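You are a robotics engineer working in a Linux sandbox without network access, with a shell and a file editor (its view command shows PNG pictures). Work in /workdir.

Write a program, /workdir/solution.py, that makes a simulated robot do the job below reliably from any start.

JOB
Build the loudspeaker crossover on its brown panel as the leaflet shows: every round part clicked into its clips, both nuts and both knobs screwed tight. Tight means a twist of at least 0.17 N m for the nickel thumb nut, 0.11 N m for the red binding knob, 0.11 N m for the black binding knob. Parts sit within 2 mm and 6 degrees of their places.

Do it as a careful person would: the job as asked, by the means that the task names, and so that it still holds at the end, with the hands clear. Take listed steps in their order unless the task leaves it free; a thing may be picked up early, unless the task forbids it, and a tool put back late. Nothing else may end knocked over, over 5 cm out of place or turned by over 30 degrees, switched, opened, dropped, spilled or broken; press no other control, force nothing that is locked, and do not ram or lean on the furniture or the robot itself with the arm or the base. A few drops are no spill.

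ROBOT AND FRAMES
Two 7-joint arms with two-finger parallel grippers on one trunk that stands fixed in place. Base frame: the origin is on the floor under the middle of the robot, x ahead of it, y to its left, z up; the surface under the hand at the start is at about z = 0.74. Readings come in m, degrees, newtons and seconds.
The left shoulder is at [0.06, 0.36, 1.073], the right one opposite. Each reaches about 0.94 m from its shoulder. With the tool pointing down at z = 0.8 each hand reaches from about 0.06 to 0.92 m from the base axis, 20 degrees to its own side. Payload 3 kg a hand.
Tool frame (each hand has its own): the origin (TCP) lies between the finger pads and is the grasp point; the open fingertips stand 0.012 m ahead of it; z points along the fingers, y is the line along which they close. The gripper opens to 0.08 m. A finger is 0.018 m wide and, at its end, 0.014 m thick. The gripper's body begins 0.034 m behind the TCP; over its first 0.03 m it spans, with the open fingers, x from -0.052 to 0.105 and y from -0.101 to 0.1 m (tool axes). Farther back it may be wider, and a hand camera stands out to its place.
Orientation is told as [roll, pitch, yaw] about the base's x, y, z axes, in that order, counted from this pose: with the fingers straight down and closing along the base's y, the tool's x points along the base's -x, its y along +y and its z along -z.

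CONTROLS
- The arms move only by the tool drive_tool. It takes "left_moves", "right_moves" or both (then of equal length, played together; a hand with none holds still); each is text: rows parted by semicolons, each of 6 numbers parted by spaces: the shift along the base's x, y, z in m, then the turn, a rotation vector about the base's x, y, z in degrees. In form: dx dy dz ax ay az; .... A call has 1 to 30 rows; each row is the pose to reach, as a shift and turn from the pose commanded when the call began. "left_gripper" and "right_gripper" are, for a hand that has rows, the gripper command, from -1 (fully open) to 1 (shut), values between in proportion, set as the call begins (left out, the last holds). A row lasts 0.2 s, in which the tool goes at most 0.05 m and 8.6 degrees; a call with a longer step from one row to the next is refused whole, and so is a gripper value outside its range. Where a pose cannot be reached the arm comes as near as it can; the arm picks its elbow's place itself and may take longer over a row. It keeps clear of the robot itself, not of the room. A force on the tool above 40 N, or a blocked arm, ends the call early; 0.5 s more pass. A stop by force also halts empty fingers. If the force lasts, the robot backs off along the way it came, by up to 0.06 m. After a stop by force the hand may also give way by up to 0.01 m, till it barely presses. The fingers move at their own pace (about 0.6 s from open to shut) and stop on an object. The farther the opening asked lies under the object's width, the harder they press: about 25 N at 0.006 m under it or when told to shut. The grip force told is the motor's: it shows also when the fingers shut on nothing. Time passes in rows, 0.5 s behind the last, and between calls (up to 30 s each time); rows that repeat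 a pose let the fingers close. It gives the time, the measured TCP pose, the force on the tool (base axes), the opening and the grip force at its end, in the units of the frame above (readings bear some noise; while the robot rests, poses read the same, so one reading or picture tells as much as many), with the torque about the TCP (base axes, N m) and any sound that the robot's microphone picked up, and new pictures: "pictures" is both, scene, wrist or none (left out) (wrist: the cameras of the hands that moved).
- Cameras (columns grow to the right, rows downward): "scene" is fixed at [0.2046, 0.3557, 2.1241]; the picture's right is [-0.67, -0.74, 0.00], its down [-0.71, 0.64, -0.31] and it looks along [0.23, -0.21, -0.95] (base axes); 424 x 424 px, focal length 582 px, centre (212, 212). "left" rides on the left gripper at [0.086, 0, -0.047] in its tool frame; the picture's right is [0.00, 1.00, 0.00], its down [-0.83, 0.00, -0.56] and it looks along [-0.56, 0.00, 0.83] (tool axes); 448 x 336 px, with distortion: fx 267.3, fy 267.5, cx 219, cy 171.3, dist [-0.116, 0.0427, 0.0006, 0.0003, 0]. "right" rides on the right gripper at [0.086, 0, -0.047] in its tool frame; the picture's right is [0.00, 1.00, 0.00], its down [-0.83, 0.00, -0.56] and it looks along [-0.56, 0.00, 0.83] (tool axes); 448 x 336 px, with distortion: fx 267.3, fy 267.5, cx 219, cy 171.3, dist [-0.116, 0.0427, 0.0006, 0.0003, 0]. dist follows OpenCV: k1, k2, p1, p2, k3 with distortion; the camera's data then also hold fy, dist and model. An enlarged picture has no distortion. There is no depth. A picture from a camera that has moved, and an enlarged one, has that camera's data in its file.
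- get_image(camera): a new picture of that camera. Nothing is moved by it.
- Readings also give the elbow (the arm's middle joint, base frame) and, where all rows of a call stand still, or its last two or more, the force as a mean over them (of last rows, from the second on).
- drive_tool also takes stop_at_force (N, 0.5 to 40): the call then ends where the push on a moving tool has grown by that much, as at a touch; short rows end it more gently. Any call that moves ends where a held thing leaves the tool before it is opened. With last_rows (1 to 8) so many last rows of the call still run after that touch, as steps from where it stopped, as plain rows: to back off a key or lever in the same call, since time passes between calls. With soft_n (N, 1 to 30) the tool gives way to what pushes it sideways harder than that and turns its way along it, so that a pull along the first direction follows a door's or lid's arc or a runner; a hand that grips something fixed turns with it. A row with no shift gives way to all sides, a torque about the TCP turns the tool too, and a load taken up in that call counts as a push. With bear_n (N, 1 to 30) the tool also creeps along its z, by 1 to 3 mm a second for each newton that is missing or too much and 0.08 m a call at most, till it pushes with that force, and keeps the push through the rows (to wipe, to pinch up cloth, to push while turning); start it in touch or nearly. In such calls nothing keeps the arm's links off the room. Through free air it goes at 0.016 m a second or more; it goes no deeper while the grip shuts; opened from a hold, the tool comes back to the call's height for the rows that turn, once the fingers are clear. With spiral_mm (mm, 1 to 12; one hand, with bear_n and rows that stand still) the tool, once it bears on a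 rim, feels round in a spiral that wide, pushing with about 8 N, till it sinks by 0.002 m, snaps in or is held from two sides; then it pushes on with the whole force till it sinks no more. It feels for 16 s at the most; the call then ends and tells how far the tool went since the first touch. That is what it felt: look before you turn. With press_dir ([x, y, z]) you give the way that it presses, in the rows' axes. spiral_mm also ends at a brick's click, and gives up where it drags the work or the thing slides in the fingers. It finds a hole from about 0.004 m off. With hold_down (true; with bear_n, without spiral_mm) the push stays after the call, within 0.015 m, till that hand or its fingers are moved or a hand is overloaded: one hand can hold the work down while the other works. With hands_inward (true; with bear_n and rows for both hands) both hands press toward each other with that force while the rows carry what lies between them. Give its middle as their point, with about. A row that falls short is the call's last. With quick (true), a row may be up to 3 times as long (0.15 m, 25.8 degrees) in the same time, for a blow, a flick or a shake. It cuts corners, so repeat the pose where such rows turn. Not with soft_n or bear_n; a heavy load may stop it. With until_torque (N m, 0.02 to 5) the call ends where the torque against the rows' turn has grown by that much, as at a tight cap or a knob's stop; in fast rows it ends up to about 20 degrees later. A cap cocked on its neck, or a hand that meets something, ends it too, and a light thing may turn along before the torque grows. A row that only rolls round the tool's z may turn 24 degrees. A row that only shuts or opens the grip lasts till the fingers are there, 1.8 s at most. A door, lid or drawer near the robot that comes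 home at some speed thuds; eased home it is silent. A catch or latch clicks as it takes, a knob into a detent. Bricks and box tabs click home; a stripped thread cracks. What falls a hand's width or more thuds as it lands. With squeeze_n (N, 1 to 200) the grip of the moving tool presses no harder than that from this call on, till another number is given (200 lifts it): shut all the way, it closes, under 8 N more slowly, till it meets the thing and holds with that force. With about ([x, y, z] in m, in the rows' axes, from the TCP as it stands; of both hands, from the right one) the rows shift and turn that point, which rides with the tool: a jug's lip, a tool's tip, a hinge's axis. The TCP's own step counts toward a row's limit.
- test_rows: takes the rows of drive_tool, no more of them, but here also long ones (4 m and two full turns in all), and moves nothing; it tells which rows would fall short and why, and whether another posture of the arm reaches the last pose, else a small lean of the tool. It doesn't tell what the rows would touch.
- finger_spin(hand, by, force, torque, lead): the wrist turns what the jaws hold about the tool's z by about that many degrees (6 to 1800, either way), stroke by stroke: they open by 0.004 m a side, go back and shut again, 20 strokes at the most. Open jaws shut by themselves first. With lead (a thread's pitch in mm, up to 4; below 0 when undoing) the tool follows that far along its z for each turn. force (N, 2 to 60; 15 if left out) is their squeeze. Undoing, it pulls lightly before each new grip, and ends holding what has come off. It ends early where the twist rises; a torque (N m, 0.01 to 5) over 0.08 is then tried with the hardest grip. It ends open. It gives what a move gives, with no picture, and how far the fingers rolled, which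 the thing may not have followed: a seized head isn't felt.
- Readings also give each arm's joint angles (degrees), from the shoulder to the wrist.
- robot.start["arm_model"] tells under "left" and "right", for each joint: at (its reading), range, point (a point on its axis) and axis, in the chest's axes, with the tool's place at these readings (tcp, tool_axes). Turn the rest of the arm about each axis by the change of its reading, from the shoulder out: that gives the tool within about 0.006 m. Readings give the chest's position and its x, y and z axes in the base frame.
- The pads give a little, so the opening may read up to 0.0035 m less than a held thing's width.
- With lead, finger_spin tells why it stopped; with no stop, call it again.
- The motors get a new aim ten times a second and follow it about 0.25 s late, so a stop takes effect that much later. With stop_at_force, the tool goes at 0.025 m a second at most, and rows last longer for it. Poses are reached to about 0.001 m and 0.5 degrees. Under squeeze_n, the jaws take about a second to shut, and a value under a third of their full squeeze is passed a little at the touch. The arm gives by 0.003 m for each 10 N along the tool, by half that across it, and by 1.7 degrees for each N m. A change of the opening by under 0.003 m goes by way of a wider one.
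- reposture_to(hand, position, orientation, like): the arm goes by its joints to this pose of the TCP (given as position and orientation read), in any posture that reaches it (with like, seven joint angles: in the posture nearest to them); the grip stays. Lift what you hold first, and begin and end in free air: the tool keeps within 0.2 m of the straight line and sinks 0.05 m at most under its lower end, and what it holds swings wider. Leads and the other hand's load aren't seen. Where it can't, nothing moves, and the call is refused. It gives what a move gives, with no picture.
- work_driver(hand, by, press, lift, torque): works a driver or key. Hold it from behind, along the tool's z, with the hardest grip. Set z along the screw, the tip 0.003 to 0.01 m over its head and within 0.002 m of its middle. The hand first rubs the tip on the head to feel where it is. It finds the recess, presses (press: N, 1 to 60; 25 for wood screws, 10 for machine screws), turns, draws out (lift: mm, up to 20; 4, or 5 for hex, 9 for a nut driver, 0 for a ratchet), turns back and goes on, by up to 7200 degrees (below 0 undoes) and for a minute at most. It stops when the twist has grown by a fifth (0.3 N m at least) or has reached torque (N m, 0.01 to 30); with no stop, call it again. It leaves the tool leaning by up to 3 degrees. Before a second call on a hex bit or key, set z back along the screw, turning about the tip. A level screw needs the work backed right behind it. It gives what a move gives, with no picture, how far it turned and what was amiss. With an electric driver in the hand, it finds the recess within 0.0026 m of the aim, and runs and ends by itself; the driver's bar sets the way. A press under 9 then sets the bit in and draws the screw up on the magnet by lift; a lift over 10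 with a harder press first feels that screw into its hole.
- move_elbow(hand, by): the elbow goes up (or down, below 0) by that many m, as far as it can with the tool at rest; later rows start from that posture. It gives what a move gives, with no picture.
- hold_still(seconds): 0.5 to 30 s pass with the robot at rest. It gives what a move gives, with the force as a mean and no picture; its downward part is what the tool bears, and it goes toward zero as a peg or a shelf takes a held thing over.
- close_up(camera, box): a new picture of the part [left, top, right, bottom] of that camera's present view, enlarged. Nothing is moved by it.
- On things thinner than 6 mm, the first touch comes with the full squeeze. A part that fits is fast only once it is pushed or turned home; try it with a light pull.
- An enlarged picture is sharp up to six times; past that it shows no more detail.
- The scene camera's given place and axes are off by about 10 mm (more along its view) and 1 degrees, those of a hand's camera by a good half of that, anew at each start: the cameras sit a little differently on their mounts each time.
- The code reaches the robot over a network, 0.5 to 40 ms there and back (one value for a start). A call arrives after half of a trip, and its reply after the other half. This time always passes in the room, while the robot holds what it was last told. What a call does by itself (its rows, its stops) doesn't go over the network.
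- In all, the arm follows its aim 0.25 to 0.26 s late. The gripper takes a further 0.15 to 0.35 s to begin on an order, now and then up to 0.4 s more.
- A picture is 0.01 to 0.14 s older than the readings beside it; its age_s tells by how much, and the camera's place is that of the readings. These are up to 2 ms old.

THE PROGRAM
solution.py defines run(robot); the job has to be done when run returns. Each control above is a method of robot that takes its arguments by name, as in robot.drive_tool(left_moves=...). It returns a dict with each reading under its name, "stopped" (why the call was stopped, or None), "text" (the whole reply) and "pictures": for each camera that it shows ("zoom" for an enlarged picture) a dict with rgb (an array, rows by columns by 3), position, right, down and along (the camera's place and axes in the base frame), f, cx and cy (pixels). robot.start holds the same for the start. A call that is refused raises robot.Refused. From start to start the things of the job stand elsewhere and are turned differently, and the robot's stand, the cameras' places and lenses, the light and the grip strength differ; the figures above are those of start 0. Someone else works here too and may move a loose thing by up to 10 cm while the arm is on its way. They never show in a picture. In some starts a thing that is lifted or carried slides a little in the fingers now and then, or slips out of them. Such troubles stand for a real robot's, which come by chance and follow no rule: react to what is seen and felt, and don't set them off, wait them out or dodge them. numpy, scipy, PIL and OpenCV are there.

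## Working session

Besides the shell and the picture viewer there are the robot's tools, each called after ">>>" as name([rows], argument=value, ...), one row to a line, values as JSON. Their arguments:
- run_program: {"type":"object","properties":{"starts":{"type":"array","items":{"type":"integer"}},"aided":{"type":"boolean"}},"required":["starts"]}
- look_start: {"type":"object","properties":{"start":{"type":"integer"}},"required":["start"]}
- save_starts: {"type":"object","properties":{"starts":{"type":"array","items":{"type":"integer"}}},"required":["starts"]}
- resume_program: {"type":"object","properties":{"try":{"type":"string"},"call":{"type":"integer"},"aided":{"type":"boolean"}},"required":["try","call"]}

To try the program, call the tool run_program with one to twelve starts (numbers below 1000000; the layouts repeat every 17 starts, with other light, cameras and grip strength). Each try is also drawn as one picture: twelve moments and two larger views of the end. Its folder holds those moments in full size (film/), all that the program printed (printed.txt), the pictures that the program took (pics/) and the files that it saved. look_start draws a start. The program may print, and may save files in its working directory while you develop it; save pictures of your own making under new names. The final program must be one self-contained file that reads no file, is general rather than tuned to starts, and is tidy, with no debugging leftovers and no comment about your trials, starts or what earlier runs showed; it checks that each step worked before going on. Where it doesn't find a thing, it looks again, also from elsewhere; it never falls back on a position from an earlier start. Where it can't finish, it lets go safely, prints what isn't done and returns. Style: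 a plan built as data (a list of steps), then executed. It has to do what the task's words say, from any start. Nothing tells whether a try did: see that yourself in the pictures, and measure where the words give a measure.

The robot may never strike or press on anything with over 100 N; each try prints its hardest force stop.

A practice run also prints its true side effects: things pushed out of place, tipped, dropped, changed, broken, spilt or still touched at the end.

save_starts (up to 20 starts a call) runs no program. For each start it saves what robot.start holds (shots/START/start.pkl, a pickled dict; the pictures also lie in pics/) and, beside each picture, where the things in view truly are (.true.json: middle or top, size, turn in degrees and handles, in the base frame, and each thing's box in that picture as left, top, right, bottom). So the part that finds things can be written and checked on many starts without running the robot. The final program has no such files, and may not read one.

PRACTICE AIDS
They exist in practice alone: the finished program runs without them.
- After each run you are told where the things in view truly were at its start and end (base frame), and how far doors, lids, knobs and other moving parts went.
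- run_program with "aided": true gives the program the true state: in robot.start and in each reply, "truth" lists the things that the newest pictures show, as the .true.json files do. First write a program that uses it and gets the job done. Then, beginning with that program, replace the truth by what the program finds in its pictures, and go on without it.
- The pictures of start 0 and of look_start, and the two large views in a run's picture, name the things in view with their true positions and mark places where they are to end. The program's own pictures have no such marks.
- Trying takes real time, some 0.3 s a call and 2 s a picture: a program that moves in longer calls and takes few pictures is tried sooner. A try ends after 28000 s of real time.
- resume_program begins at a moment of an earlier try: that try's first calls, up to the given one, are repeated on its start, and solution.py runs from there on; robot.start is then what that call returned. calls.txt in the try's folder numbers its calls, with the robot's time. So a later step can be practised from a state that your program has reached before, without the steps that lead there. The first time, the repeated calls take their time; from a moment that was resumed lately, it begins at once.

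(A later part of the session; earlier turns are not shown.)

```bash
cd /workdir && ls -la . src dev && cat dev/build.sh && cat src/a_head.py
```

```text
.:
total 92
drwxr-xr-x 10 agent agent  4096 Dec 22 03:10 .
drwxr-xr-x 22 root  root   4096 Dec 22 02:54 ..
drwxr-xr-x  2 agent agent  4096 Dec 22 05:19 __pycache__
drwxr-xr-x  2 agent agent  4096 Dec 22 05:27 dev
drwxr-xr-x  2 agent agent  4096 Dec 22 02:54 pics
drwxr-xr-x 49 agent agent  4096 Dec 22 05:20 runs
drwxr-xr-x 19 agent agent  4096 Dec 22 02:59 shots
-rw-r--r--  1 agent agent 47843 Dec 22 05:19 solution.py
drwxr-xr-x  2 agent agent  4096 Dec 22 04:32 src
drwxr-xr-x  3 agent agent  4096 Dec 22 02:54 start0
drwxr-xr-x  2 agent agent  4096 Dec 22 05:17 v

dev:
total 247100
drwxr-xr-x  2 agent agent      4096 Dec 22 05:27 .
drwxr-xr-x 10 agent agent      4096 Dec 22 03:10 ..
-rw-r--r--  1 agent agent      4656 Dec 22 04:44 allpts.npy
-rw-r--r--  1 agent agent      2239 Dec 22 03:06 ba.py
-rw-r--r--  1 agent agent      1793 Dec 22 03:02 base.py
-rwxr-xr-x  1 agent agent       119 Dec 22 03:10 build.sh
-rw-r--r--  1 agent agent       232 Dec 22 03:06 cal3.npy
-rw-r--r--  1 agent agent      2920 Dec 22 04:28 data.py
-rw-r--r--  1 agent agent      3603 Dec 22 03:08 fitpanel.py
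-rw-r--r--  1 agent agent      1650 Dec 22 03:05 geo.py
-rw-r--r--  1 agent agent       850 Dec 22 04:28 mkset.py
-rw-r--r--  1 agent agent 252874122 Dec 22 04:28 set.pkl
-rw-r--r--  1 agent agent       648 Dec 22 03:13 sheet.py
-rw-r--r--  1 agent agent       349 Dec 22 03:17 show.py
-rw-r--r--  1 agent agent      1139 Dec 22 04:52 sv.py
-rw-r--r--  1 agent agent      1778 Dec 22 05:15 sv2.py
-rw-r--r--  1 agent agent       472 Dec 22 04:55 sv3.py
-rw-r--r--  1 agent agent       246 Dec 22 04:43 t1.py
-rw-r--r--  1 agent agent      1094 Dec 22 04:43 t2.py
-rw-r--r--  1 agent agent       427 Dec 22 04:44 t3.py
-rw-r--r--  1 agent agent       872 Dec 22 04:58 t4.py
-rw-r--r--  1 agent agent      1755 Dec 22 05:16 t5.py
-rw-r--r--  1 agent agent       193 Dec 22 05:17 t6.py
-rw-r--r--  1 agent agent      1560 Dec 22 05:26 t7.py
-rw-r--r--  1 agent agent      1043 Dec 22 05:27 t8.py
-rw-r--r--  1 agent agent      1817 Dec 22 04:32 tsurvey.py
-rw-r--r--  1 agent agent      1182 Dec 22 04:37 tsurvey2.py
-rw-r--r--  1 agent agent      3346 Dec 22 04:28 tune.py
-rw-r--r--  1 agent agent       896 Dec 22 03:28 util.py
-rw-r--r--  1 agent agent      1768 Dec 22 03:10 x1.py
-rw-r--r--  1 agent agent      3074 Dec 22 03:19 x2.py
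-rw-r--r--  1 agent agent      1355 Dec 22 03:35 x3.py
-rw-r--r--  1 agent agent      2048 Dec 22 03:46 x4.py
-rw-r--r--  1 agent agent      1667 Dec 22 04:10 x5.py
-rw-r--r--  1 agent agent      2945 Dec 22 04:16 x6.py
-rw-r--r--  1 agent agent      1633 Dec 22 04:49 x7.py
-rw-r--r--  1 agent agent      1444 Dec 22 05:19 x8.py

src:
total 64
drwxr-xr-x  2 agent agent  4096 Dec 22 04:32 .
drwxr-xr-x 10 agent agent  4096 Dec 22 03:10 ..
-rw-r--r--  1 agent agent 13232 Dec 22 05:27 a_head.py
-rw-r--r--  1 agent agent  7510 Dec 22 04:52 b_arm.py
-rw-r--r--  1 agent agent 12766 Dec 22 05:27 c_parts.py
-rw-r--r--  1 agent agent 13375 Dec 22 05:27 d_table.py
#!/bin/bash
cd /workdir; cat src/[a-y]_*.py "$@" > solution.py; python3 -m py_compile solution.py && wc -l solution.py
import copy
import math
from dataclasses import dataclass, field

import cv2
import numpy as np
from scipy.linalg import block_diag
from scipy.ndimage import distance_transform_edt, gaussian_filter, grey_closing, map_coordinates
from scipy.spatial.transform import Rotation

MM = 0.001
UP = np.array([0.0, 0.0, 1.0])
TOOL_DOWN = np.diag([-1.0, 1.0, -1.0])
TABLE_Z = 0.74
TRAY_Z = 0.752
UNKNOWN_HEIGHT = 0.036
LEAFLET_SLOPE, LEAFLET_HEIGHT = 1.4, 0.27
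FOUND = 0.5
WRIST_RISE, WRIST_OFFSET, WRIST_REACH = 0.207, 0.088, 0.715
PANEL_Z = 0.754
PANEL_COLOUR = np.array([-0.55, 0.26, -0.14])
CALIBRATION_VIEWS = [(0, 0.25, (0, 0, 0)), (75, 0.19, (0, 0, 0)), (0, 0.23, (14, -12, 0)), (0, 0.23, (0, 0, 70)),
                     (0, 0.23, (0, 0, -70)), (0, 0.23, (-14, -12, 0)), (-75, 0.19, (0, 0, 0))]
SURVEY_VIEWS = [(-0.19, 0.10, 0), (-0.19, 0.32, 0), (0.06, 0.32, 0), (0.06, 0.10, 0),
                (0.185, 0.10, 180), (0.185, 0.32, 180), (-0.05, 0.32, 180), (-0.05, 0.10, 180)]
PANEL_SIZE = (170, 260, 14)
RINGS = [(46, 88, 29.45), (50, 8, 22.45), (56, -60, 12.9), (56, -106, 12.9)]
BARS = [(-15, 86, 13, 38, (200, 170, 30)), (-62, 86, 12, 40, (190, 115, 65)), (-10, 0, 10, 32, (170, 45, 50)),
        (-58, 0, 8, 28, (45, 80, 180)), (10, -86, 7, 34, (50, 110, 65)), (-27, -86, 7, 34, (50, 110, 65)),
        (-64, -86, 7, 28, (200, 200, 195))]


class Trouble(Exception):
    """A step did not work."""


def unit(v):
    v = np.asarray(v, float)
    return v / max(np.linalg.norm(v), 1e-12)


def turn(axis, degrees):
    return Rotation.from_rotvec(unit(axis) * degrees, degrees=True).as_matrix()


def attitude(roll=0.0, pitch=0.0, yaw=0.0):
    return Rotation.from_euler('xyz', [roll, pitch, yaw], degrees=True).as_matrix() @ TOOL_DOWN


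def leaning(lean, yaw):
    """Tool axes from a yaw about the vertical and then a lean (a level rotation vector), in degrees."""
    return Rotation.from_rotvec(lean, degrees=True).as_matrix() @ attitude(yaw=yaw)


def lean_and_yaw(axes):
    lean = unit(np.cross(-UP, axes[:, 2])) * angle_between(-UP, axes[:, 2])
    level = Rotation.from_rotvec(-lean, degrees=True).as_matrix() @ axes
    return lean, math.degrees(math.atan2(-level[0, 1], level[1, 1]))


def wrap(degrees):
    return (degrees + 180) % 360 - 180


def angle_between(a, b):
    return math.degrees(math.acos(np.clip(unit(a) @ unit(b), -1, 1)))


def robust_fit(misses, state, prior, slack, spread, rounds=8):
    """Least squares that heeds little the misses far over spread, and stays within about slack of the prior."""
    for _ in range(rounds):
        now = misses(state)
        slopes = np.stack([(misses(state + 0.01 * nudge) - now) * 100 for nudge in np.diag(slack)], -1)
        weight = 1 / (spread ** 2 + now ** 2)
        step = np.linalg.solve(slopes.T @ (slopes * weight[:, None]) + np.eye(len(state)),
                               -slopes.T @ (weight * now) - (state - prior) / slack)
        state = state + step * slack
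        if np.abs(step).max() < 1e-3:
            break
    return state


class View:
    """A picture with its camera; mount is the shift and turn of the camera from its told place."""

    def __init__(self, picture, mount=np.zeros(6)):
        self.rgb = picture['rgb']
        u, _, vt = np.linalg.svd(np.c_[picture['right'], picture['down'], picture['along']])
        self.told_axes, self.told_place = u @ vt, np.array(picture['position'], float)
        self.focal = np.array([picture['f'], picture.get('fy', picture['f'])])
        self.centre = np.array([picture['cx'], picture['cy']]) - 0.5
        self.dist = np.array(picture.get('dist', np.zeros(5)), float)
        self.size = np.array(self.rgb.shape[1::-1])
        self.remount(mount)

    def remount(self, mount):
        self.axes = self.told_axes @ Rotation.from_rotvec(mount[3:]).as_matrix()
        self.place = self.told_place + self.told_axes @ mount[:3]
        return self

    def pixel(self, points):
        q = (np.asarray(points) - self.place) @ self.axes
        depth = np.maximum(q[..., 2], 1e-4)
        x, y = q[..., 0] / depth, q[..., 1] / depth
        if self.dist.any():
            k1, k2, p1, p2, k3 = self.dist
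            r2 = np.minimum(x * x + y * y, 2.0)
            gain = 1 + r2 * (k1 + r2 * (k2 + r2 * k3))
            x, y = (x * gain + 2 * p1 * x * y + p2 * (r2 + 2 * x * x),
                    y * gain + p1 * (r2 + 2 * y * y) + 2 * p2 * x * y)
        return np.stack([x, y], -1) * self.focal + self.centre

    def sight(self, pixels):
        """Lines of sight in the camera's own axes."""
        flat = (np.asarray(pixels, float).reshape(-1, 2) - self.centre) / self.focal
        if self.dist.any() and len(flat):
            flat = cv2.undistortPointsIter(flat[:, None], np.eye(3), self.dist, None, None, (3, 30, 1e-10))[:, 0]
        return np.c_[flat, np.ones(len(flat))]

    def on_plane(self, sight, z):
        rays = sight @ self.axes.T
        return self.place + rays * ((z - self.place[2]) / rays[:, 2])[:, None]

    def shows(self, pixels, margin=2):
        return ((pixels >= margin) & (pixels <= self.size - 1 - margin)).all(-1)

    def top_view(self, corner, shape, step, z):
        """The plane at height z as a map: rows run along x and columns along y from the corner."""
        x, y = np.meshgrid(corner[0] + step * np.arange(shape[0]), corner[1] + step * np.arange(shape[1]),
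                           indexing='ij')
        pixels = self.pixel(np.stack([x, y, np.full_like(x, z)], -1)).astype(np.float32)
        image = cv2.remap(self.rgb, pixels[..., 0], pixels[..., 1], cv2.INTER_LINEAR)
        return image, self.shows(pixels)


def log_colour(rgb):
    """Brightness and two colour differences, on which a colour cast acts as a plain offset."""
    r, g, b = np.moveaxis(np.log(np.asarray(rgb, np.float32) + 8), -1, 0)
    return np.stack([(r + g + b) / 3, r - g, b - g], -1)


# ---------------------------------------------------------------- the panel

def panel_to_base(panel, points):
    """Points [ahead, left, up] in mm from the middle of the panel's face; panel is [x, y, z, yaw]."""
    return panel[:3] + (np.asarray(points, float) * MM) @ turn(UP, math.degrees(panel[3])).T


def base_to_panel(panel, points):
    return (np.asarray(points) - panel[:3]) @ turn(UP, math.degrees(panel[3])) / MM


def printed_lines():
    """Points on the white outlines of the panel's print, and their normals."""
    points, normals = [], []
    for a, b, radius in RINGS:
        for t in np.linspace(0, 2 * np.pi, int(2 * radius), endpoint=False):
            points.append([a + radius * math.cos(t), b + radius * math.sin(t), 0])
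            normals.append([math.cos(t), math.sin(t), 0])
    for a, b, width, length, _ in BARS[:-1]:
        for side in (-1, 1):
            for t in np.linspace(2 - length / 2, length / 2 - 2, 10):
                points.append([a + side * (width / 2 - 0.13), b + t, 0])
                normals.append([side, 0, 0])
            for t in np.linspace(1.5 - width / 2, width / 2 - 1.5, 4):
                points.append([a + t, b + side * (length / 2 - 0.1), 0])
                normals.append([0, side, 0])
    return np.array(points), np.array(normals, float)


LINE_POINTS, LINE_NORMALS = printed_lines()


def panel_sketch():
    """The panel from above at 1 mm a pixel, with some of the table round it."""
    sketch = np.full((321, 321, 3), (80, 115, 145), np.uint8)

    def box(a, b, width, length, colour):
        cv2.rectangle(sketch, (round(160 + b - length / 2), round(160 + a - width / 2)),
                      (round(160 + b + length / 2), round(160 + a + width / 2)), colour, -1)

    box(0, 0, *PANEL_SIZE[:2], (92, 64, 55))
    for a, b, width, length, colour in BARS:
        box(a, b, width, length, colour)
        for side in (-1, 1):
            box(a, b + side * (length / 2 + 6), 2.2 * width, 8, (125, 128, 138))
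    for (a, b, radius), colour in zip(RINGS[2:], [(170, 45, 50), (42, 45, 52)]):
        cv2.circle(sketch, (160 + b, 160 + a), round(radius), colour, -1)
    return sketch


def spot_panel(view):
    """Rough place of the panel in one picture: (match, [x, y, z, yaw], apparent scale)."""
    z = TABLE_Z + PANEL_SIZE[2] * MM
    sketch = cv2.GaussianBlur(panel_sketch(), (0, 0), 1)

    def best_match(corner, shape, step, yaws, scales):
        image, seen = view.top_view(corner, shape, step, z)
        image[~seen] = (80, 115, 145)
        image = cv2.GaussianBlur(log_colour(image) * np.float32([0.4, 1, 1]), (0, 0), 1)
        best = (-1.0,)
        for yaw in yaws:
            c, s = abs(math.cos(math.radians(yaw))), abs(math.sin(math.radians(yaw)))
            half = np.ceil(np.array([135 * c + 90 * s, 90 * c + 135 * s]) * MM / step).astype(int)
            for scale in scales:
                warp = cv2.getRotationMatrix2D((160, 160), yaw, scale * MM / step)
                warp[:, 2] += half - 160
                model = cv2.warpAffine(sketch, warp, tuple(2 * half + 1), borderMode=cv2.BORDER_REPLICATE)
                model = cv2.GaussianBlur(log_colour(model) * np.float32([0.4, 1, 1]), (0, 0), 1)
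                _, score, _, at = cv2.minMaxLoc(cv2.matchTemplate(image, model, cv2.TM_CCOEFF_NORMED))
                if score > best[0]:
                    best = (score, np.add(corner, (at + half)[::-1] * step), yaw, scale)
        return best

    _, middle, yaw, _ = best_match((0.15, -0.7), (220, 350), 4 * MM, np.arange(-180, 180, 5.0), [1.0])
    score, middle, yaw, scale = best_match(middle - 0.19, (254, 254), 1.5 * MM, yaw + np.arange(-4, 4.1, 1),
                                           np.arange(0.88, 1.13, 0.02))
    return score, np.r_[middle, z, math.radians(yaw)], scale


def find_lines(view, panel, reach):
    """Which points of the printed outlines the view shows within reach (mm), and their lines of sight."""
    light = gaussian_filter(view.rgb.min(2).astype(np.float32), 0.7)
    offsets = np.arange(-reach - 1, reach + 1, 0.1)
    pixels = view.pixel(panel_to_base(panel, LINE_POINTS[:, None] + offsets[:, None] * LINE_NORMALS[:, None]))
    profile = map_coordinates(light, [pixels[..., 1], pixels[..., 0]], order=3)
    inner = profile[:, 8:-8]
    ridge = np.minimum(inner - profile[:, :-16], inner - profile[:, 16:])
    rows, peak = np.arange(len(ridge)), ridge.argmax(1)
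    good = view.shows(pixels).all(1) & (ridge[rows, peak] > 10) & (peak > 1) & (peak < ridge.shape[1] - 2)
    crest = 2 * inner - profile[:, 5:-11] - profile[:, 11:-5]
    near = np.abs(np.arange(ridge.shape[1]) - peak[:, None]) <= 3
    peak = np.where(near, crest, -1e9).argmax(1).clip(1, ridge.shape[1] - 2)
    a, b, c = (crest[rows, peak + k] for k in (-1, 0, 1))
    offset = offsets[peak + 8] + 0.1 * np.clip(0.5 * (a - c) / (a - 2 * b + c - 1e-9), -1, 1)
    found = view.pixel(panel_to_base(panel, LINE_POINTS + offset[:, None] * LINE_NORMALS))
    return np.flatnonzero(good), view.sight(found[good])


def line_misses(view, panel, lines):
    which, sight = lines
    points = base_to_panel(panel, view.on_plane(sight, panel[2]))
    return ((points - LINE_POINTS[which]) * LINE_NORMALS[which]).sum(1)


def line_shift(views, panel, reach):
    """The shift of the panel, up to reach (mm), that best lays its outlines on those in the views."""
    step, half = 0.5 * MM, 200 + 2 * reach
    ridges = np.zeros((2 * half + 1, 2 * (half + 100) + 1), np.float32)
    corner = panel[:2] - np.array([half, half + 100]) * step
    if abs(math.sin(panel[3])) > 0.1:
        ridges = np.zeros((2 * half + 241,) * 2, np.float32)
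        corner = panel[:2] - (half + 120) * step
    for view in views:
        image, seen = view.top_view(corner, ridges.shape, step, panel[2])
        thin = cv2.morphologyEx(image.min(2), cv2.MORPH_TOPHAT, np.ones((4, 4), np.uint8))
        ridges = np.maximum(ridges, np.minimum(thin, 30) * seen)
    ridges = cv2.GaussianBlur(ridges, (0, 0), 1.5) - cv2.GaussianBlur(ridges, (0, 0), 6)
    at = np.rint((panel_to_base(panel, LINE_POINTS)[:, :2] - corner) / step).astype(int)
    score = sum(ridges[a - 2 * reach:a + 2 * reach + 1, b - 2 * reach:b + 2 * reach + 1] for a, b in at)
    return np.r_[(np.array(np.unravel_index(score.argmax(), score.shape)) - 2 * reach) * step, 0, 0]


def fit_lines(views, lines, prior, slack, state, spread):
    """Fits [panel, mount] to outlines that were found; returns it with the misses in mm."""
    def misses(x):
        return np.concatenate([line_misses(view.remount(x[4:]), x[:4], found) for view, found in zip(views, lines)])

    state = robust_fit(misses, state, prior, slack, spread)
    return state, np.abs(misses(state))


def lock_on_panel(views, panel, mount, reach):
    """Finds the print in views from one place; returns the outlines found, and the panel's place as they show it."""
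    prior = np.r_[panel + line_shift(views, panel, reach), mount]
    slack = np.r_[0.01, 0.01, 0.005, 0.02, 1e-7 * np.ones(3), 0.01, 0.01, 1e-7]
    state = prior
    for width in (3, 1.5, 1):
        lines = [find_lines(view.remount(state[4:]), state[:4], width) for view in views]
        state, misses = fit_lines(views, lines, prior, slack, state, 0.2 * width)
    for view in views:
        view.remount(mount)
    return lines, int((misses < 0.3).sum())
```

```bash
cd /workdir && cat src/b_arm.py
```

```text
# ---------------------------------------------------------------- the arms

class Arm:
    """One arm with its gripper and camera; offset takes its readings into a frame that both arms share."""

    def __init__(self, robot, side):
        self.robot, self.side = robot, side
        self.outward = 1 if side == 'left' else -1
        self.mount, self.offset, self.white = np.zeros(6), np.zeros(3), np.zeros(3)
        self.shoulder = np.add(robot.start['chest position'], np.array(
            robot.start['arm_model'][side]['point'][0]) @ np.array(robot.start['chest axes']))
        self.lens = self.read(robot.start)['pictures'][side]
        view = View(self.lens)
        self.lens_place = self.axes.T @ (view.place - self.place)
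        self.lens_axes = self.axes.T @ view.axes

    def read(self, reply):
        self.reply = reply
        self.place = reply[self.side + '_position'] + self.offset
        self.axes = attitude(*reply[self.side + '_orientation'])
        self.force = np.array(reply[self.side + '_wrist_force'], float)
        self.torque = np.array(reply[self.side + '_torque'], float)
        self.width = reply[self.side + '_grip_width']
        self.joints = np.array(reply[self.side + '_joint angles'], float)
        return reply

    def drive(self, rows, opening=None, **options):
        options[self.side + '_moves'] = '; '.join(' '.join('%.5f' % v for v in row) for row in rows)
        if opening is not None:
            options[self.side + '_gripper'] = float(np.clip(1 - opening / 0.04, -1, 1))
        return self.read(self.robot.drive_tool(**options))

    def shift(self, by, pace=0.04, rest=0, **options):
        """A straight move; pace is the length of a row, rest the number of rows that stand still at the end."""
        count = min(30 - rest, max(1, math.ceil(np.linalg.norm(by) / pace)))
        return self.drive([np.r_[by, 0, 0, 0] * min(1, (i + 1) / count) for i in range(count + rest)], **options)

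    def bearing(self, place):
        """The yaw at which the wrist's last joint reads zero with the tool at that place."""
        return math.degrees(math.atan2(place[1] - self.shoulder[1], place[0] - self.shoulder[0]))

    def wrist_turn(self, place, axes):
        """About what the wrist's last joint reads at that pose."""
        return wrap(self.outward * (lean_and_yaw(axes)[1] - self.bearing(place)) + 45) - 45

    def slack(self, places, axes):
        """How much farther from the shoulder the wrist could still go at these poses of the tool."""
        along = axes[..., 2]
        away = places - WRIST_RISE * along - self.shoulder
        rise = (away * along).sum(-1)
        out = np.sqrt((away ** 2).sum(-1) - rise ** 2)
        return WRIST_REACH - np.hypot(rise, out - WRIST_OFFSET)

    def within_reach(self, place, axes):
        """The place, drawn toward the shoulder as far as it takes to reach it."""
        lack = max(0.02 - self.slack(np.asarray(place), axes), 0)
        return place + 1.1 * lack * unit((self.shoulder - place) * [1, 1, 0])

    def move(self, place, axes=None, rest=0, brisk=False, **options):
        """A move through free air that turns the wrist the way round which its range allows."""
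        axes = self.axes if axes is None else axes
        lean, yaw = lean_and_yaw(self.axes)
        near = self.bearing(self.place) + self.outward * self.joints[6]
        start = np.r_[self.place, lean, near + wrap(yaw - near)]
        end = np.r_[place, lean_and_yaw(axes)[0], self.bearing(place) + self.outward * self.wrist_turn(place, axes)]
        way = end - start
        length, angle = (0.07, 18) if brisk else (0.045, 8)
        count = max(1, math.ceil(np.linalg.norm(way[:3]) / length), math.ceil(np.linalg.norm(way[3:]) / angle))
        poses = [start + way * i / count for i in range(count + 1)]
        batch = 9 if brisk and abs(way[6]) > 160 else 20
        for first in range(0, count, batch):
            base = poses[first]
            rows = [np.r_[pose[:3] - base[:3], Rotation.from_matrix(
                leaning(pose[3:6], pose[6]) @ leaning(base[3:6], base[6]).T).as_rotvec(degrees=True)]
                for pose in poses[first + 1:first + batch + 1]]
            last = first + batch >= count
            reply = self.drive(rows + rows[-1:] * (rest if last else 0), **options, **({'quick': True} if brisk else {}))
            if reply['stopped']:
                break
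        return reply

    def camera_at(self, place, axes):
        """The hand's camera, without a picture, as it stands at that pose of the tool."""
        right, down, along = (axes @ self.lens_axes).T
        return View(dict(self.lens, position=place + axes @ self.lens_place, right=right, down=down, along=along),
                    self.mount)

    def facing(self, target, distance, axes, low=-0.1):
        """Where the tool goes for its camera to see the target from that distance; low shifts it in the picture."""
        return np.asarray(target) - distance * (axes @ self.lens_axes @ unit([0, low, 1])) - axes @ self.lens_place

    def view(self, picture):
        return View(dict(picture, position=picture['position'] + self.offset), self.mount)

    def picture(self):
        return self.view(self.robot.get_image(camera=self.side)['pictures'][self.side])

    def zoom(self, box):
        return self.view(self.robot.close_up(camera=self.side, box=[int(v) for v in box])['pictures']['zoom'])

    def zoom_on(self, target, radius):
        """An enlarged picture of what lies within radius of the target."""
        camera = self.camera_at(self.place, self.axes)
        half = np.clip(camera.focal[0] * radius / np.linalg.norm(target - camera.place), 28, 166) * np.array([4 / 3, 1])
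        middle = np.clip(camera.pixel(target), half, camera.size - half)
        return self.zoom(np.r_[np.ceil(middle - half), np.floor(middle + half)])

    def tiles(self):
        """The camera's view above the fingers as four enlarged pictures."""
        return [self.zoom([left, top, left + 200, top + 132]) for top in (0, 110) for left in (30, 218)]


def calibrate(arm, rough):
    """Looks at the panel from several sides, to learn how the camera sits and what it takes for white. Returns the
    panel's place as this arm has it."""
    slack = np.array([0.01, 0.01, 0.003, 0.02, 0.005, 0.005, 0.012, 0.01, 0.01, 0.01])
    views, lines = [], []
    for aside, distance, lean in CALIBRATION_VIEWS:
        axes = attitude(*lean)
        target = panel_to_base(rough, [0, aside, 0])
        arm.move(arm.within_reach(arm.facing(target, distance, axes), axes), axes, rest=1, brisk=True)
        if not views:
            whole = arm.picture()
            _, rough, scale = spot_panel(whole)
            arm.mount = np.r_[whole.told_axes.T @ (rough[:3] - whole.place) * (1 - 1 / scale), 0, 0, 0]
            prior, state = np.r_[rough, np.zeros(6)], np.r_[rough, arm.mount]
        tiles = arm.tiles()
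        found, _ = lock_on_panel(tiles, state[:4], arm.mount, 16)
        views, lines = views + tiles, lines + found
        for spread in (3, 0.7, 0.15):
            state, misses = fit_lines(views, lines, prior, slack, state, spread)
        arm.mount = state[4:]
    print(arm.side, np.round(state * 1000, 1), len(misses), round(np.mean(misses < 0.3), 2))
    maps = [view.top_view(state[:2] - [0.07, 0.115], (70, 115), 2 * MM, state[2]) for view in views[:8]]
    arm.white = np.median(np.vstack([log_colour(image)[seen] for image, seen in maps]), 0) - PANEL_COLOUR
    return state[:4]
```

```bash
cd /workdir && cat src/c_parts.py
```

```text
# ---------------------------------------------------------------- the parts and their looks

# Colours as (brightness, red less green, blue less green) on the scale of log_colour, and how far each may stray.
COLOURS = {
    'metal': ((0.0, -0.08, 0.06), (0.5, 0.17, 0.12)),
    'nickel': ((0.15, -0.02, 0.0), (0.45, 0.07, 0.07)),
    'white': ((0.3, 0.0, -0.02), (0.3, 0.06, 0.06)),
    'cream': ((0.3, 0.01, -0.075), (0.3, 0.05, 0.04)),
    'grey': ((-0.4, -0.05, 0.08), (0.24, 0.06, 0.06)),
    'black': ((-1.1, -0.08, 0.1), (0.35, 0.15, 0.1)),
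    'green': ((-0.5, -0.47, -0.28), (0.35, 0.15, 0.11)),
    'blue': ((-0.4, -0.45, 0.52), (0.35, 0.15, 0.1)),
    'red': ((-0.6, 0.98, 0.02), (0.35, 0.25, 0.13)),
    'yellow': ((-0.16, 0.15, -1.05), (0.35, 0.07, 0.22)),
    'copper': ((-0.55, 0.47, -0.44), (0.45, 0.17, 0.17)),
    'brass': ((-0.3, 0.22, -0.75), (0.35, 0.12, 0.2)),
    'hole': ((-1.2, 0.0, 0.0), (0.9, 2.0, 2.0)),
}


class Kind:
    """A turned part of a length along its axis and a width across it, in mm. Its outline runs from the middle of its
    foot to that of its top: corners (radius, height from the middle), each with the colour of the face that follows."""

    def __init__(self, name, colour, length, width, outline, count=1):
        self.name, self.colour, self.count = name, colour, count
        self.length, self.radius, self.rod = length * MM, width / 2 * MM, length > 2 * width
        corners = np.array([corner[:2] for corner in outline], np.float32)
        self.corners = corners
        self.sided = not np.allclose(corners, corners[::-1] * [1, -1])
        self.waist = corners[corners[:, 0] > width / 2 - 0.8][[0, -1]]
        spans = np.diff(corners, axis=0)
        lengths = np.linalg.norm(spans, axis=1)
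        normals = spans[:, ::-1] * [1, -1] / lengths[:, None]
        rims, flanks, faces = [], [], []
        for i, (r, h) in enumerate(corners[1:-1]):
            count = int(np.clip(3 * r, 12, 44))
            for t in np.arange(0.5, count) * 2 * np.pi / count:
                rims.append([*revolved(r, h, t), -math.sin(t), math.cos(t), 0, *revolved(*normals[i], t),
                             *revolved(*normals[i + 1], t), 2 * np.pi * r / count])
        for i in np.flatnonzero(lengths > 1.7):
            count = math.ceil(lengths[i] / 3)
            steps = corners[i] + np.arange(0.5, count)[:, None] / count * spans[i]
            if normals[i, 0] > 0.9:
                flanks += [[r, h, side, lengths[i] / count] for r, h in steps for side in (-1, 1)]
            mean, stray = COLOURS[outline[i][2]]
            for k, (r, h) in enumerate(steps[::2]):
                around = int(np.clip(1.2 * r, 4, 12))
                area = r * lengths[i] / around / len(steps[::2])
                faces += [[*revolved(r, h, t), *revolved(*normals[i], t), *mean, *stray, area / math.sqrt(stray[0] * stray[1])]
                          for t in (np.arange(around) + 0.38 * k) * 2 * np.pi / around]
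        self.rims, self.flanks, self.faces = (np.array(rows, np.float32) for rows in (rims, flanks, faces))


def revolved(radius, height, angle):
    return radius * math.cos(angle), radius * math.sin(angle), height


def mirrored(half):
    """The outline of a part that is the same either way up, from its lower half."""
    return half + [(r, -h, half[max(i - 1, 0)][2]) for i, (r, h, _) in reversed(list(enumerate(half)))]


def rod(name, colour, length, width, count=1):
    r, h = width / 2 - 0.2, length / 2 - 0.3
    return Kind(name, colour, length, width, mirrored([(0, -h, 'metal'), (r, -h, 'metal'), (r - 0.05, 7 - h, colour)]),
                count)


def ring(name, colour, length, width, count=1):
    r, h = width / 2 - 0.15, length / 2 - 0.3
    return Kind(name, colour, length, width, mirrored([(0, -h, 'hole'), (3.3, -h, colour), (r, -h, colour)]), count)


def air_coil(name, length, width):
    r, h = width / 2, length / 2 - 0.2
    return Kind(name, 'cream', length, width,
                mirrored([(0, -h, 'hole'), (3.5, -h, 'cream'), (r, -h, 'cream'), (r - 1, 1.2 - h, 'copper')]))


def knob(name, colour):
    return Kind(name, colour, 18, 18, [(0, -8.7, 'hole'), (3.5, -8.7, colour), (8.85, -8.5, colour), (8.85, 5.5, colour),
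                                       (7.65, 8.7, colour), (3.5, 8.8, 'brass'), (1.75, 8.8, 'hole'), (0, 8.8, None)])


FUSE = rod('white speaker fuse', 'white', 46, 14)
RESISTOR = rod('green power resistor', 'green', 52, 14, count=2)
BLUE_CAPACITOR = rod('blue film capacitor', 'blue', 46, 16)
RED_CAPACITOR = rod('red tweeter capacitor', 'red', 50, 20)
IRON_COIL = rod('iron-cored coil', 'copper', 58, 24)
YELLOW_CAPACITOR = rod('yellow film capacitor', 'yellow', 56, 26)
BLACK_COLLAR = ring('black post collar', 'black', 8, 20)
RED_COLLAR = ring('red post collar', 'red', 8, 20)
BLACK_KNOB = knob('black binding knob', 'black')
RED_KNOB = knob('red binding knob', 'red')
LARGE_COIL = air_coil('large air coil', 26, 56)
SMALL_COIL = air_coil('small air coil', 20, 42)
DISC = ring('clamp disc', 'grey', 5, 32, count=2)
NUT = Kind('nickel thumb nut', 'nickel', 15, 24,
           [(0, -7.4, 'hole'), (3.6, -7.4, 'nickel'), (5.8, -7.3, 'metal'), (5.9, -1.3, 'nickel'), (11.9, -1.2, 'metal'),
            (11.35, 7.35, 'nickel'), (3.6, 7.5, 'hole'), (0, 7.5, None)], count=2)
KINDS = [FUSE, RESISTOR, BLUE_CAPACITOR, RED_CAPACITOR, IRON_COIL, YELLOW_CAPACITOR, BLACK_COLLAR, RED_COLLAR,
         BLACK_KNOB, RED_KNOB, LARGE_COIL, SMALL_COIL, DISC, NUT]


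@dataclass(eq=False)
class Part:
    kind: Kind
    centre: np.ndarray
    axis: np.ndarray
    match: float = 0.0


class Sight:
    """An undistorted view made ready for matching: its colours against the camera's white, and its edges."""

    def __init__(self, view, white, valid=None):
        self.view = view
        smooth = cv2.GaussianBlur(view.rgb.astype(np.float32), (0, 0), 0.9)
        self.colour = log_colour(smooth) - np.float32(white)
        across, down = (cv2.Sobel(np.sqrt(smooth + 20), cv2.CV_32F, *order) / 8 for order in ((1, 0), (0, 1)))
        twice = np.dstack([(across ** 2 - down ** 2).sum(2), 2 * (across * down).sum(2)])
        strength = np.sqrt(np.linalg.norm(twice, axis=2)) + 1e-6
        angle = np.arctan2(twice[..., 1], twice[..., 0]) / 2
        self.valid = np.ones(strength.shape, bool) if valid is None else valid
        grain = np.percentile(strength[self.valid], 35) + 0.01
        crest = cv2.Canny(*((strength * 1000 * f(angle)).clip(-3e4, 3e4).astype(np.int16) for f in (np.cos, np.sin)),
                          2000 * grain, 2000 * grain, L2gradient=True) > 0
        weight = np.clip((strength / grain - 2) / 4, 0, 1) * (crest & self.valid)
        self.edges = (twice * (weight / strength ** 2)[..., None]).astype(np.float32)
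        self.blurred = {}

    def near(self, point, radius):
        """The piece of this sight that shows what lies within radius of a point."""
        half = self.view.focal[0] * radius / ((point - self.view.place) @ self.view.axes[:, 2])
        low, high = (np.int32(self.view.pixel(point) + k * half).clip(0, self.view.size) for k in (-1, 1))
        piece, window = copy.copy(self), np.s_[low[1]:high[1], low[0]:high[0]]
        piece.view = copy.copy(self.view)
        piece.view.centre, piece.view.size = self.view.centre - low, high - low
        piece.colour, piece.edges, piece.blurred = self.colour[window].copy(), self.edges[window].copy(), {}
        return piece

    def edge_map(self, blur):
        """Edges spread over about blur pixels, as vectors at twice the angle of their normals."""
        blur = 1.5 ** max(0, round(math.log(blur, 1.5)))
        if blur not in self.blurred:
            self.blurred[blur] = cv2.GaussianBlur(self.edges, (0, 0), blur) * np.float32(2.5 * blur)
        return self.blurred[blur]


def in_view(kind, centres, axes, sight, blur):
    """How well the edges and the colours of a view, each from 0 to 1, fit the part at each of many poses."""
    view = sight.view
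    middle, along = np.float32((centres - view.place) @ view.axes / MM), np.float32(axes @ view.axes)
    rise = -(middle * along).sum(1, keepdims=True)
    toward = -middle - rise * along + np.float32(1e-3)
    out = np.linalg.norm(toward, axis=1, keepdims=True)
    frame = np.stack([toward / out, np.cross(along, toward / out), along], 2)

    def seen(x, y, z):
        clear = np.ones((len(out), x.shape[-1]), bool)
        for radius, height in kind.waist:
            t = (height - z) / (rise - z + np.float32(1e-4))
            clear &= (t < 1e-3) | ((x + t * (out - x)) ** 2 + (y - t * y) ** 2 > (radius - 0.3) ** 2)
        return clear

    def facing(points, normals):
        return out * normals[:, 0] + rise * normals[:, 2] - (points * normals).sum(1)

    def sample(image, q):
        """The image's values at points in the camera's axes, and a weight that is small for those outside it."""
        x, y = (q[:, k] / q[:, 2] * np.float32(view.focal[k]) + np.float32(view.centre[k]) for k in (0, 1))
        within = (x > 0) & (y > 0) & (x < view.size[0] - 1) & (y < view.size[1] - 1)
        return cv2.remap(image, x, y, cv2.INTER_LINEAR), np.where(within, np.float32(1), np.float32(0.3))

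    rims, flanks, faces = kind.rims, kind.flanks, kind.faces
    cos = np.minimum(flanks[:, 0] / out, 1)
    flank = np.stack([flanks[:, 0] * cos, flanks[:, 0] * flanks[:, 2] * np.sqrt(1 - cos ** 2), flanks[:, 1] + 0 * cos], 1)
    shown = np.maximum(facing(rims[:, :3], rims[:, 6:9]), facing(rims[:, :3], rims[:, 9:12])) > 0
    weight = np.hstack([(shown & seen(*rims[:, :3].T)) * rims[:, 12],
                        ((cos < 1) & seen(*flank.swapaxes(0, 1))) * flanks[:, 3]])
    q = np.concatenate([frame @ rims[:, :3].T, frame @ flank], 2) + middle[..., None]
    run = np.concatenate([frame @ rims[:, 3:6].T, np.repeat(along[..., None], len(flanks), 2)], 2)
    u, v = (run[:, k] - q[:, k] / q[:, 2] * run[:, 2] for k in (0, 1))
    size = u * u + v * v + np.float32(1e-6)
    edges, within = sample(sight.edge_map(blur * view.focal[0] / np.median(middle[:, 2])), q)
    cos, sin = (v * v - u * u) / size, -2 * u * v / size
    agree = np.clip(edges[..., 0] * cos + edges[..., 1] * sin, 0, 1)
    weight *= np.sqrt(size) * within

    def all_round(w):
        """A sum of weights that is small where they lie on lines of one direction only."""
        return np.sqrt(np.maximum(w.sum(1) ** 2 - (w * cos).sum(1) ** 2 - (w * sin).sum(1) ** 2, 0))

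    outline = all_round(agree * weight) / (all_round(weight) + 1e-6)

    colours, within = sample(sight.colour, frame @ faces[:, :3].T + middle[..., None])
    weight = np.maximum(facing(faces[:, :3], faces[:, 3:6]), 0) * seen(*faces[:, :3].T) * faces[:, 12] * within
    off = (colours - faces[:, 6:9]) / faces[:, 9:12]
    alike = 1 / (1 + np.einsum('ijk,ijk->ij', off, off) ** 2 / 9)
    return outline, (alike * weight).sum(1) / (weight.sum(1) + 1e-6)


def likeness(kind, centres, axes, sights, blur):
    """The mean fit over the views; blur is the slack of the edges in mm."""
    fits = [in_view(kind, centres, axes, sight, blur) for sight in sights]
    return np.mean([0.65 * outline + 0.35 * colour for outline, colour in fits], 0)


def refine(part, sights, shift, tilt, finest=0.25, penalty=None, frame=np.eye(3), count=140):
    """The pose near the part's that fits the views best. Shift (mm) and tilt (degrees) say how far to search, in one
    number or in one for each axis of the frame."""
    chance = np.random.default_rng(0)
    lever = max(part.kind.radius, part.kind.length / 2) / MM
    sideways = np.linalg.svd(part.axis[None])[2][1:]

    def poses(states):
        axes = part.axis + states[:, 3:] @ sideways / lever
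        return part.centre + states[:, :3] * MM, axes / np.linalg.norm(axes, axis=1, keepdims=True)

    def score(states, blur):
        centres, axes = poses(states)
        return likeness(part.kind, centres, axes, sights, blur) - (penalty(centres, axes) if penalty else 0)

    ways = block_diag(frame * shift, sideways @ np.cross(frame.T, part.axis).T * np.radians(tilt) * lever)
    best, mean, spread = np.zeros(5), np.zeros(5), ways @ ways.T
    for _ in range(24):
        width, ways = np.linalg.eigh(spread)
        width = np.sqrt(np.abs(width))
        states = np.vstack([best, mean + chance.normal(size=(count, 5)) @ (ways * width).T])
        order = np.argsort(-score(states, max(finest, 0.5 * width[3])))[:count // 8]
        best, away = states[order[0]], states[order] - mean
        mean, spread = mean + away.mean(0), 0.25 * spread + 0.75 * away.T @ away / len(away)
        if width[-1] < 0.6 * finest:
            break
    centres, axes = poses(mean[None])
    return Part(part.kind, centres[0], axes[0], float(score(mean[None], max(0.5, 1.5 * finest))[0]))
```

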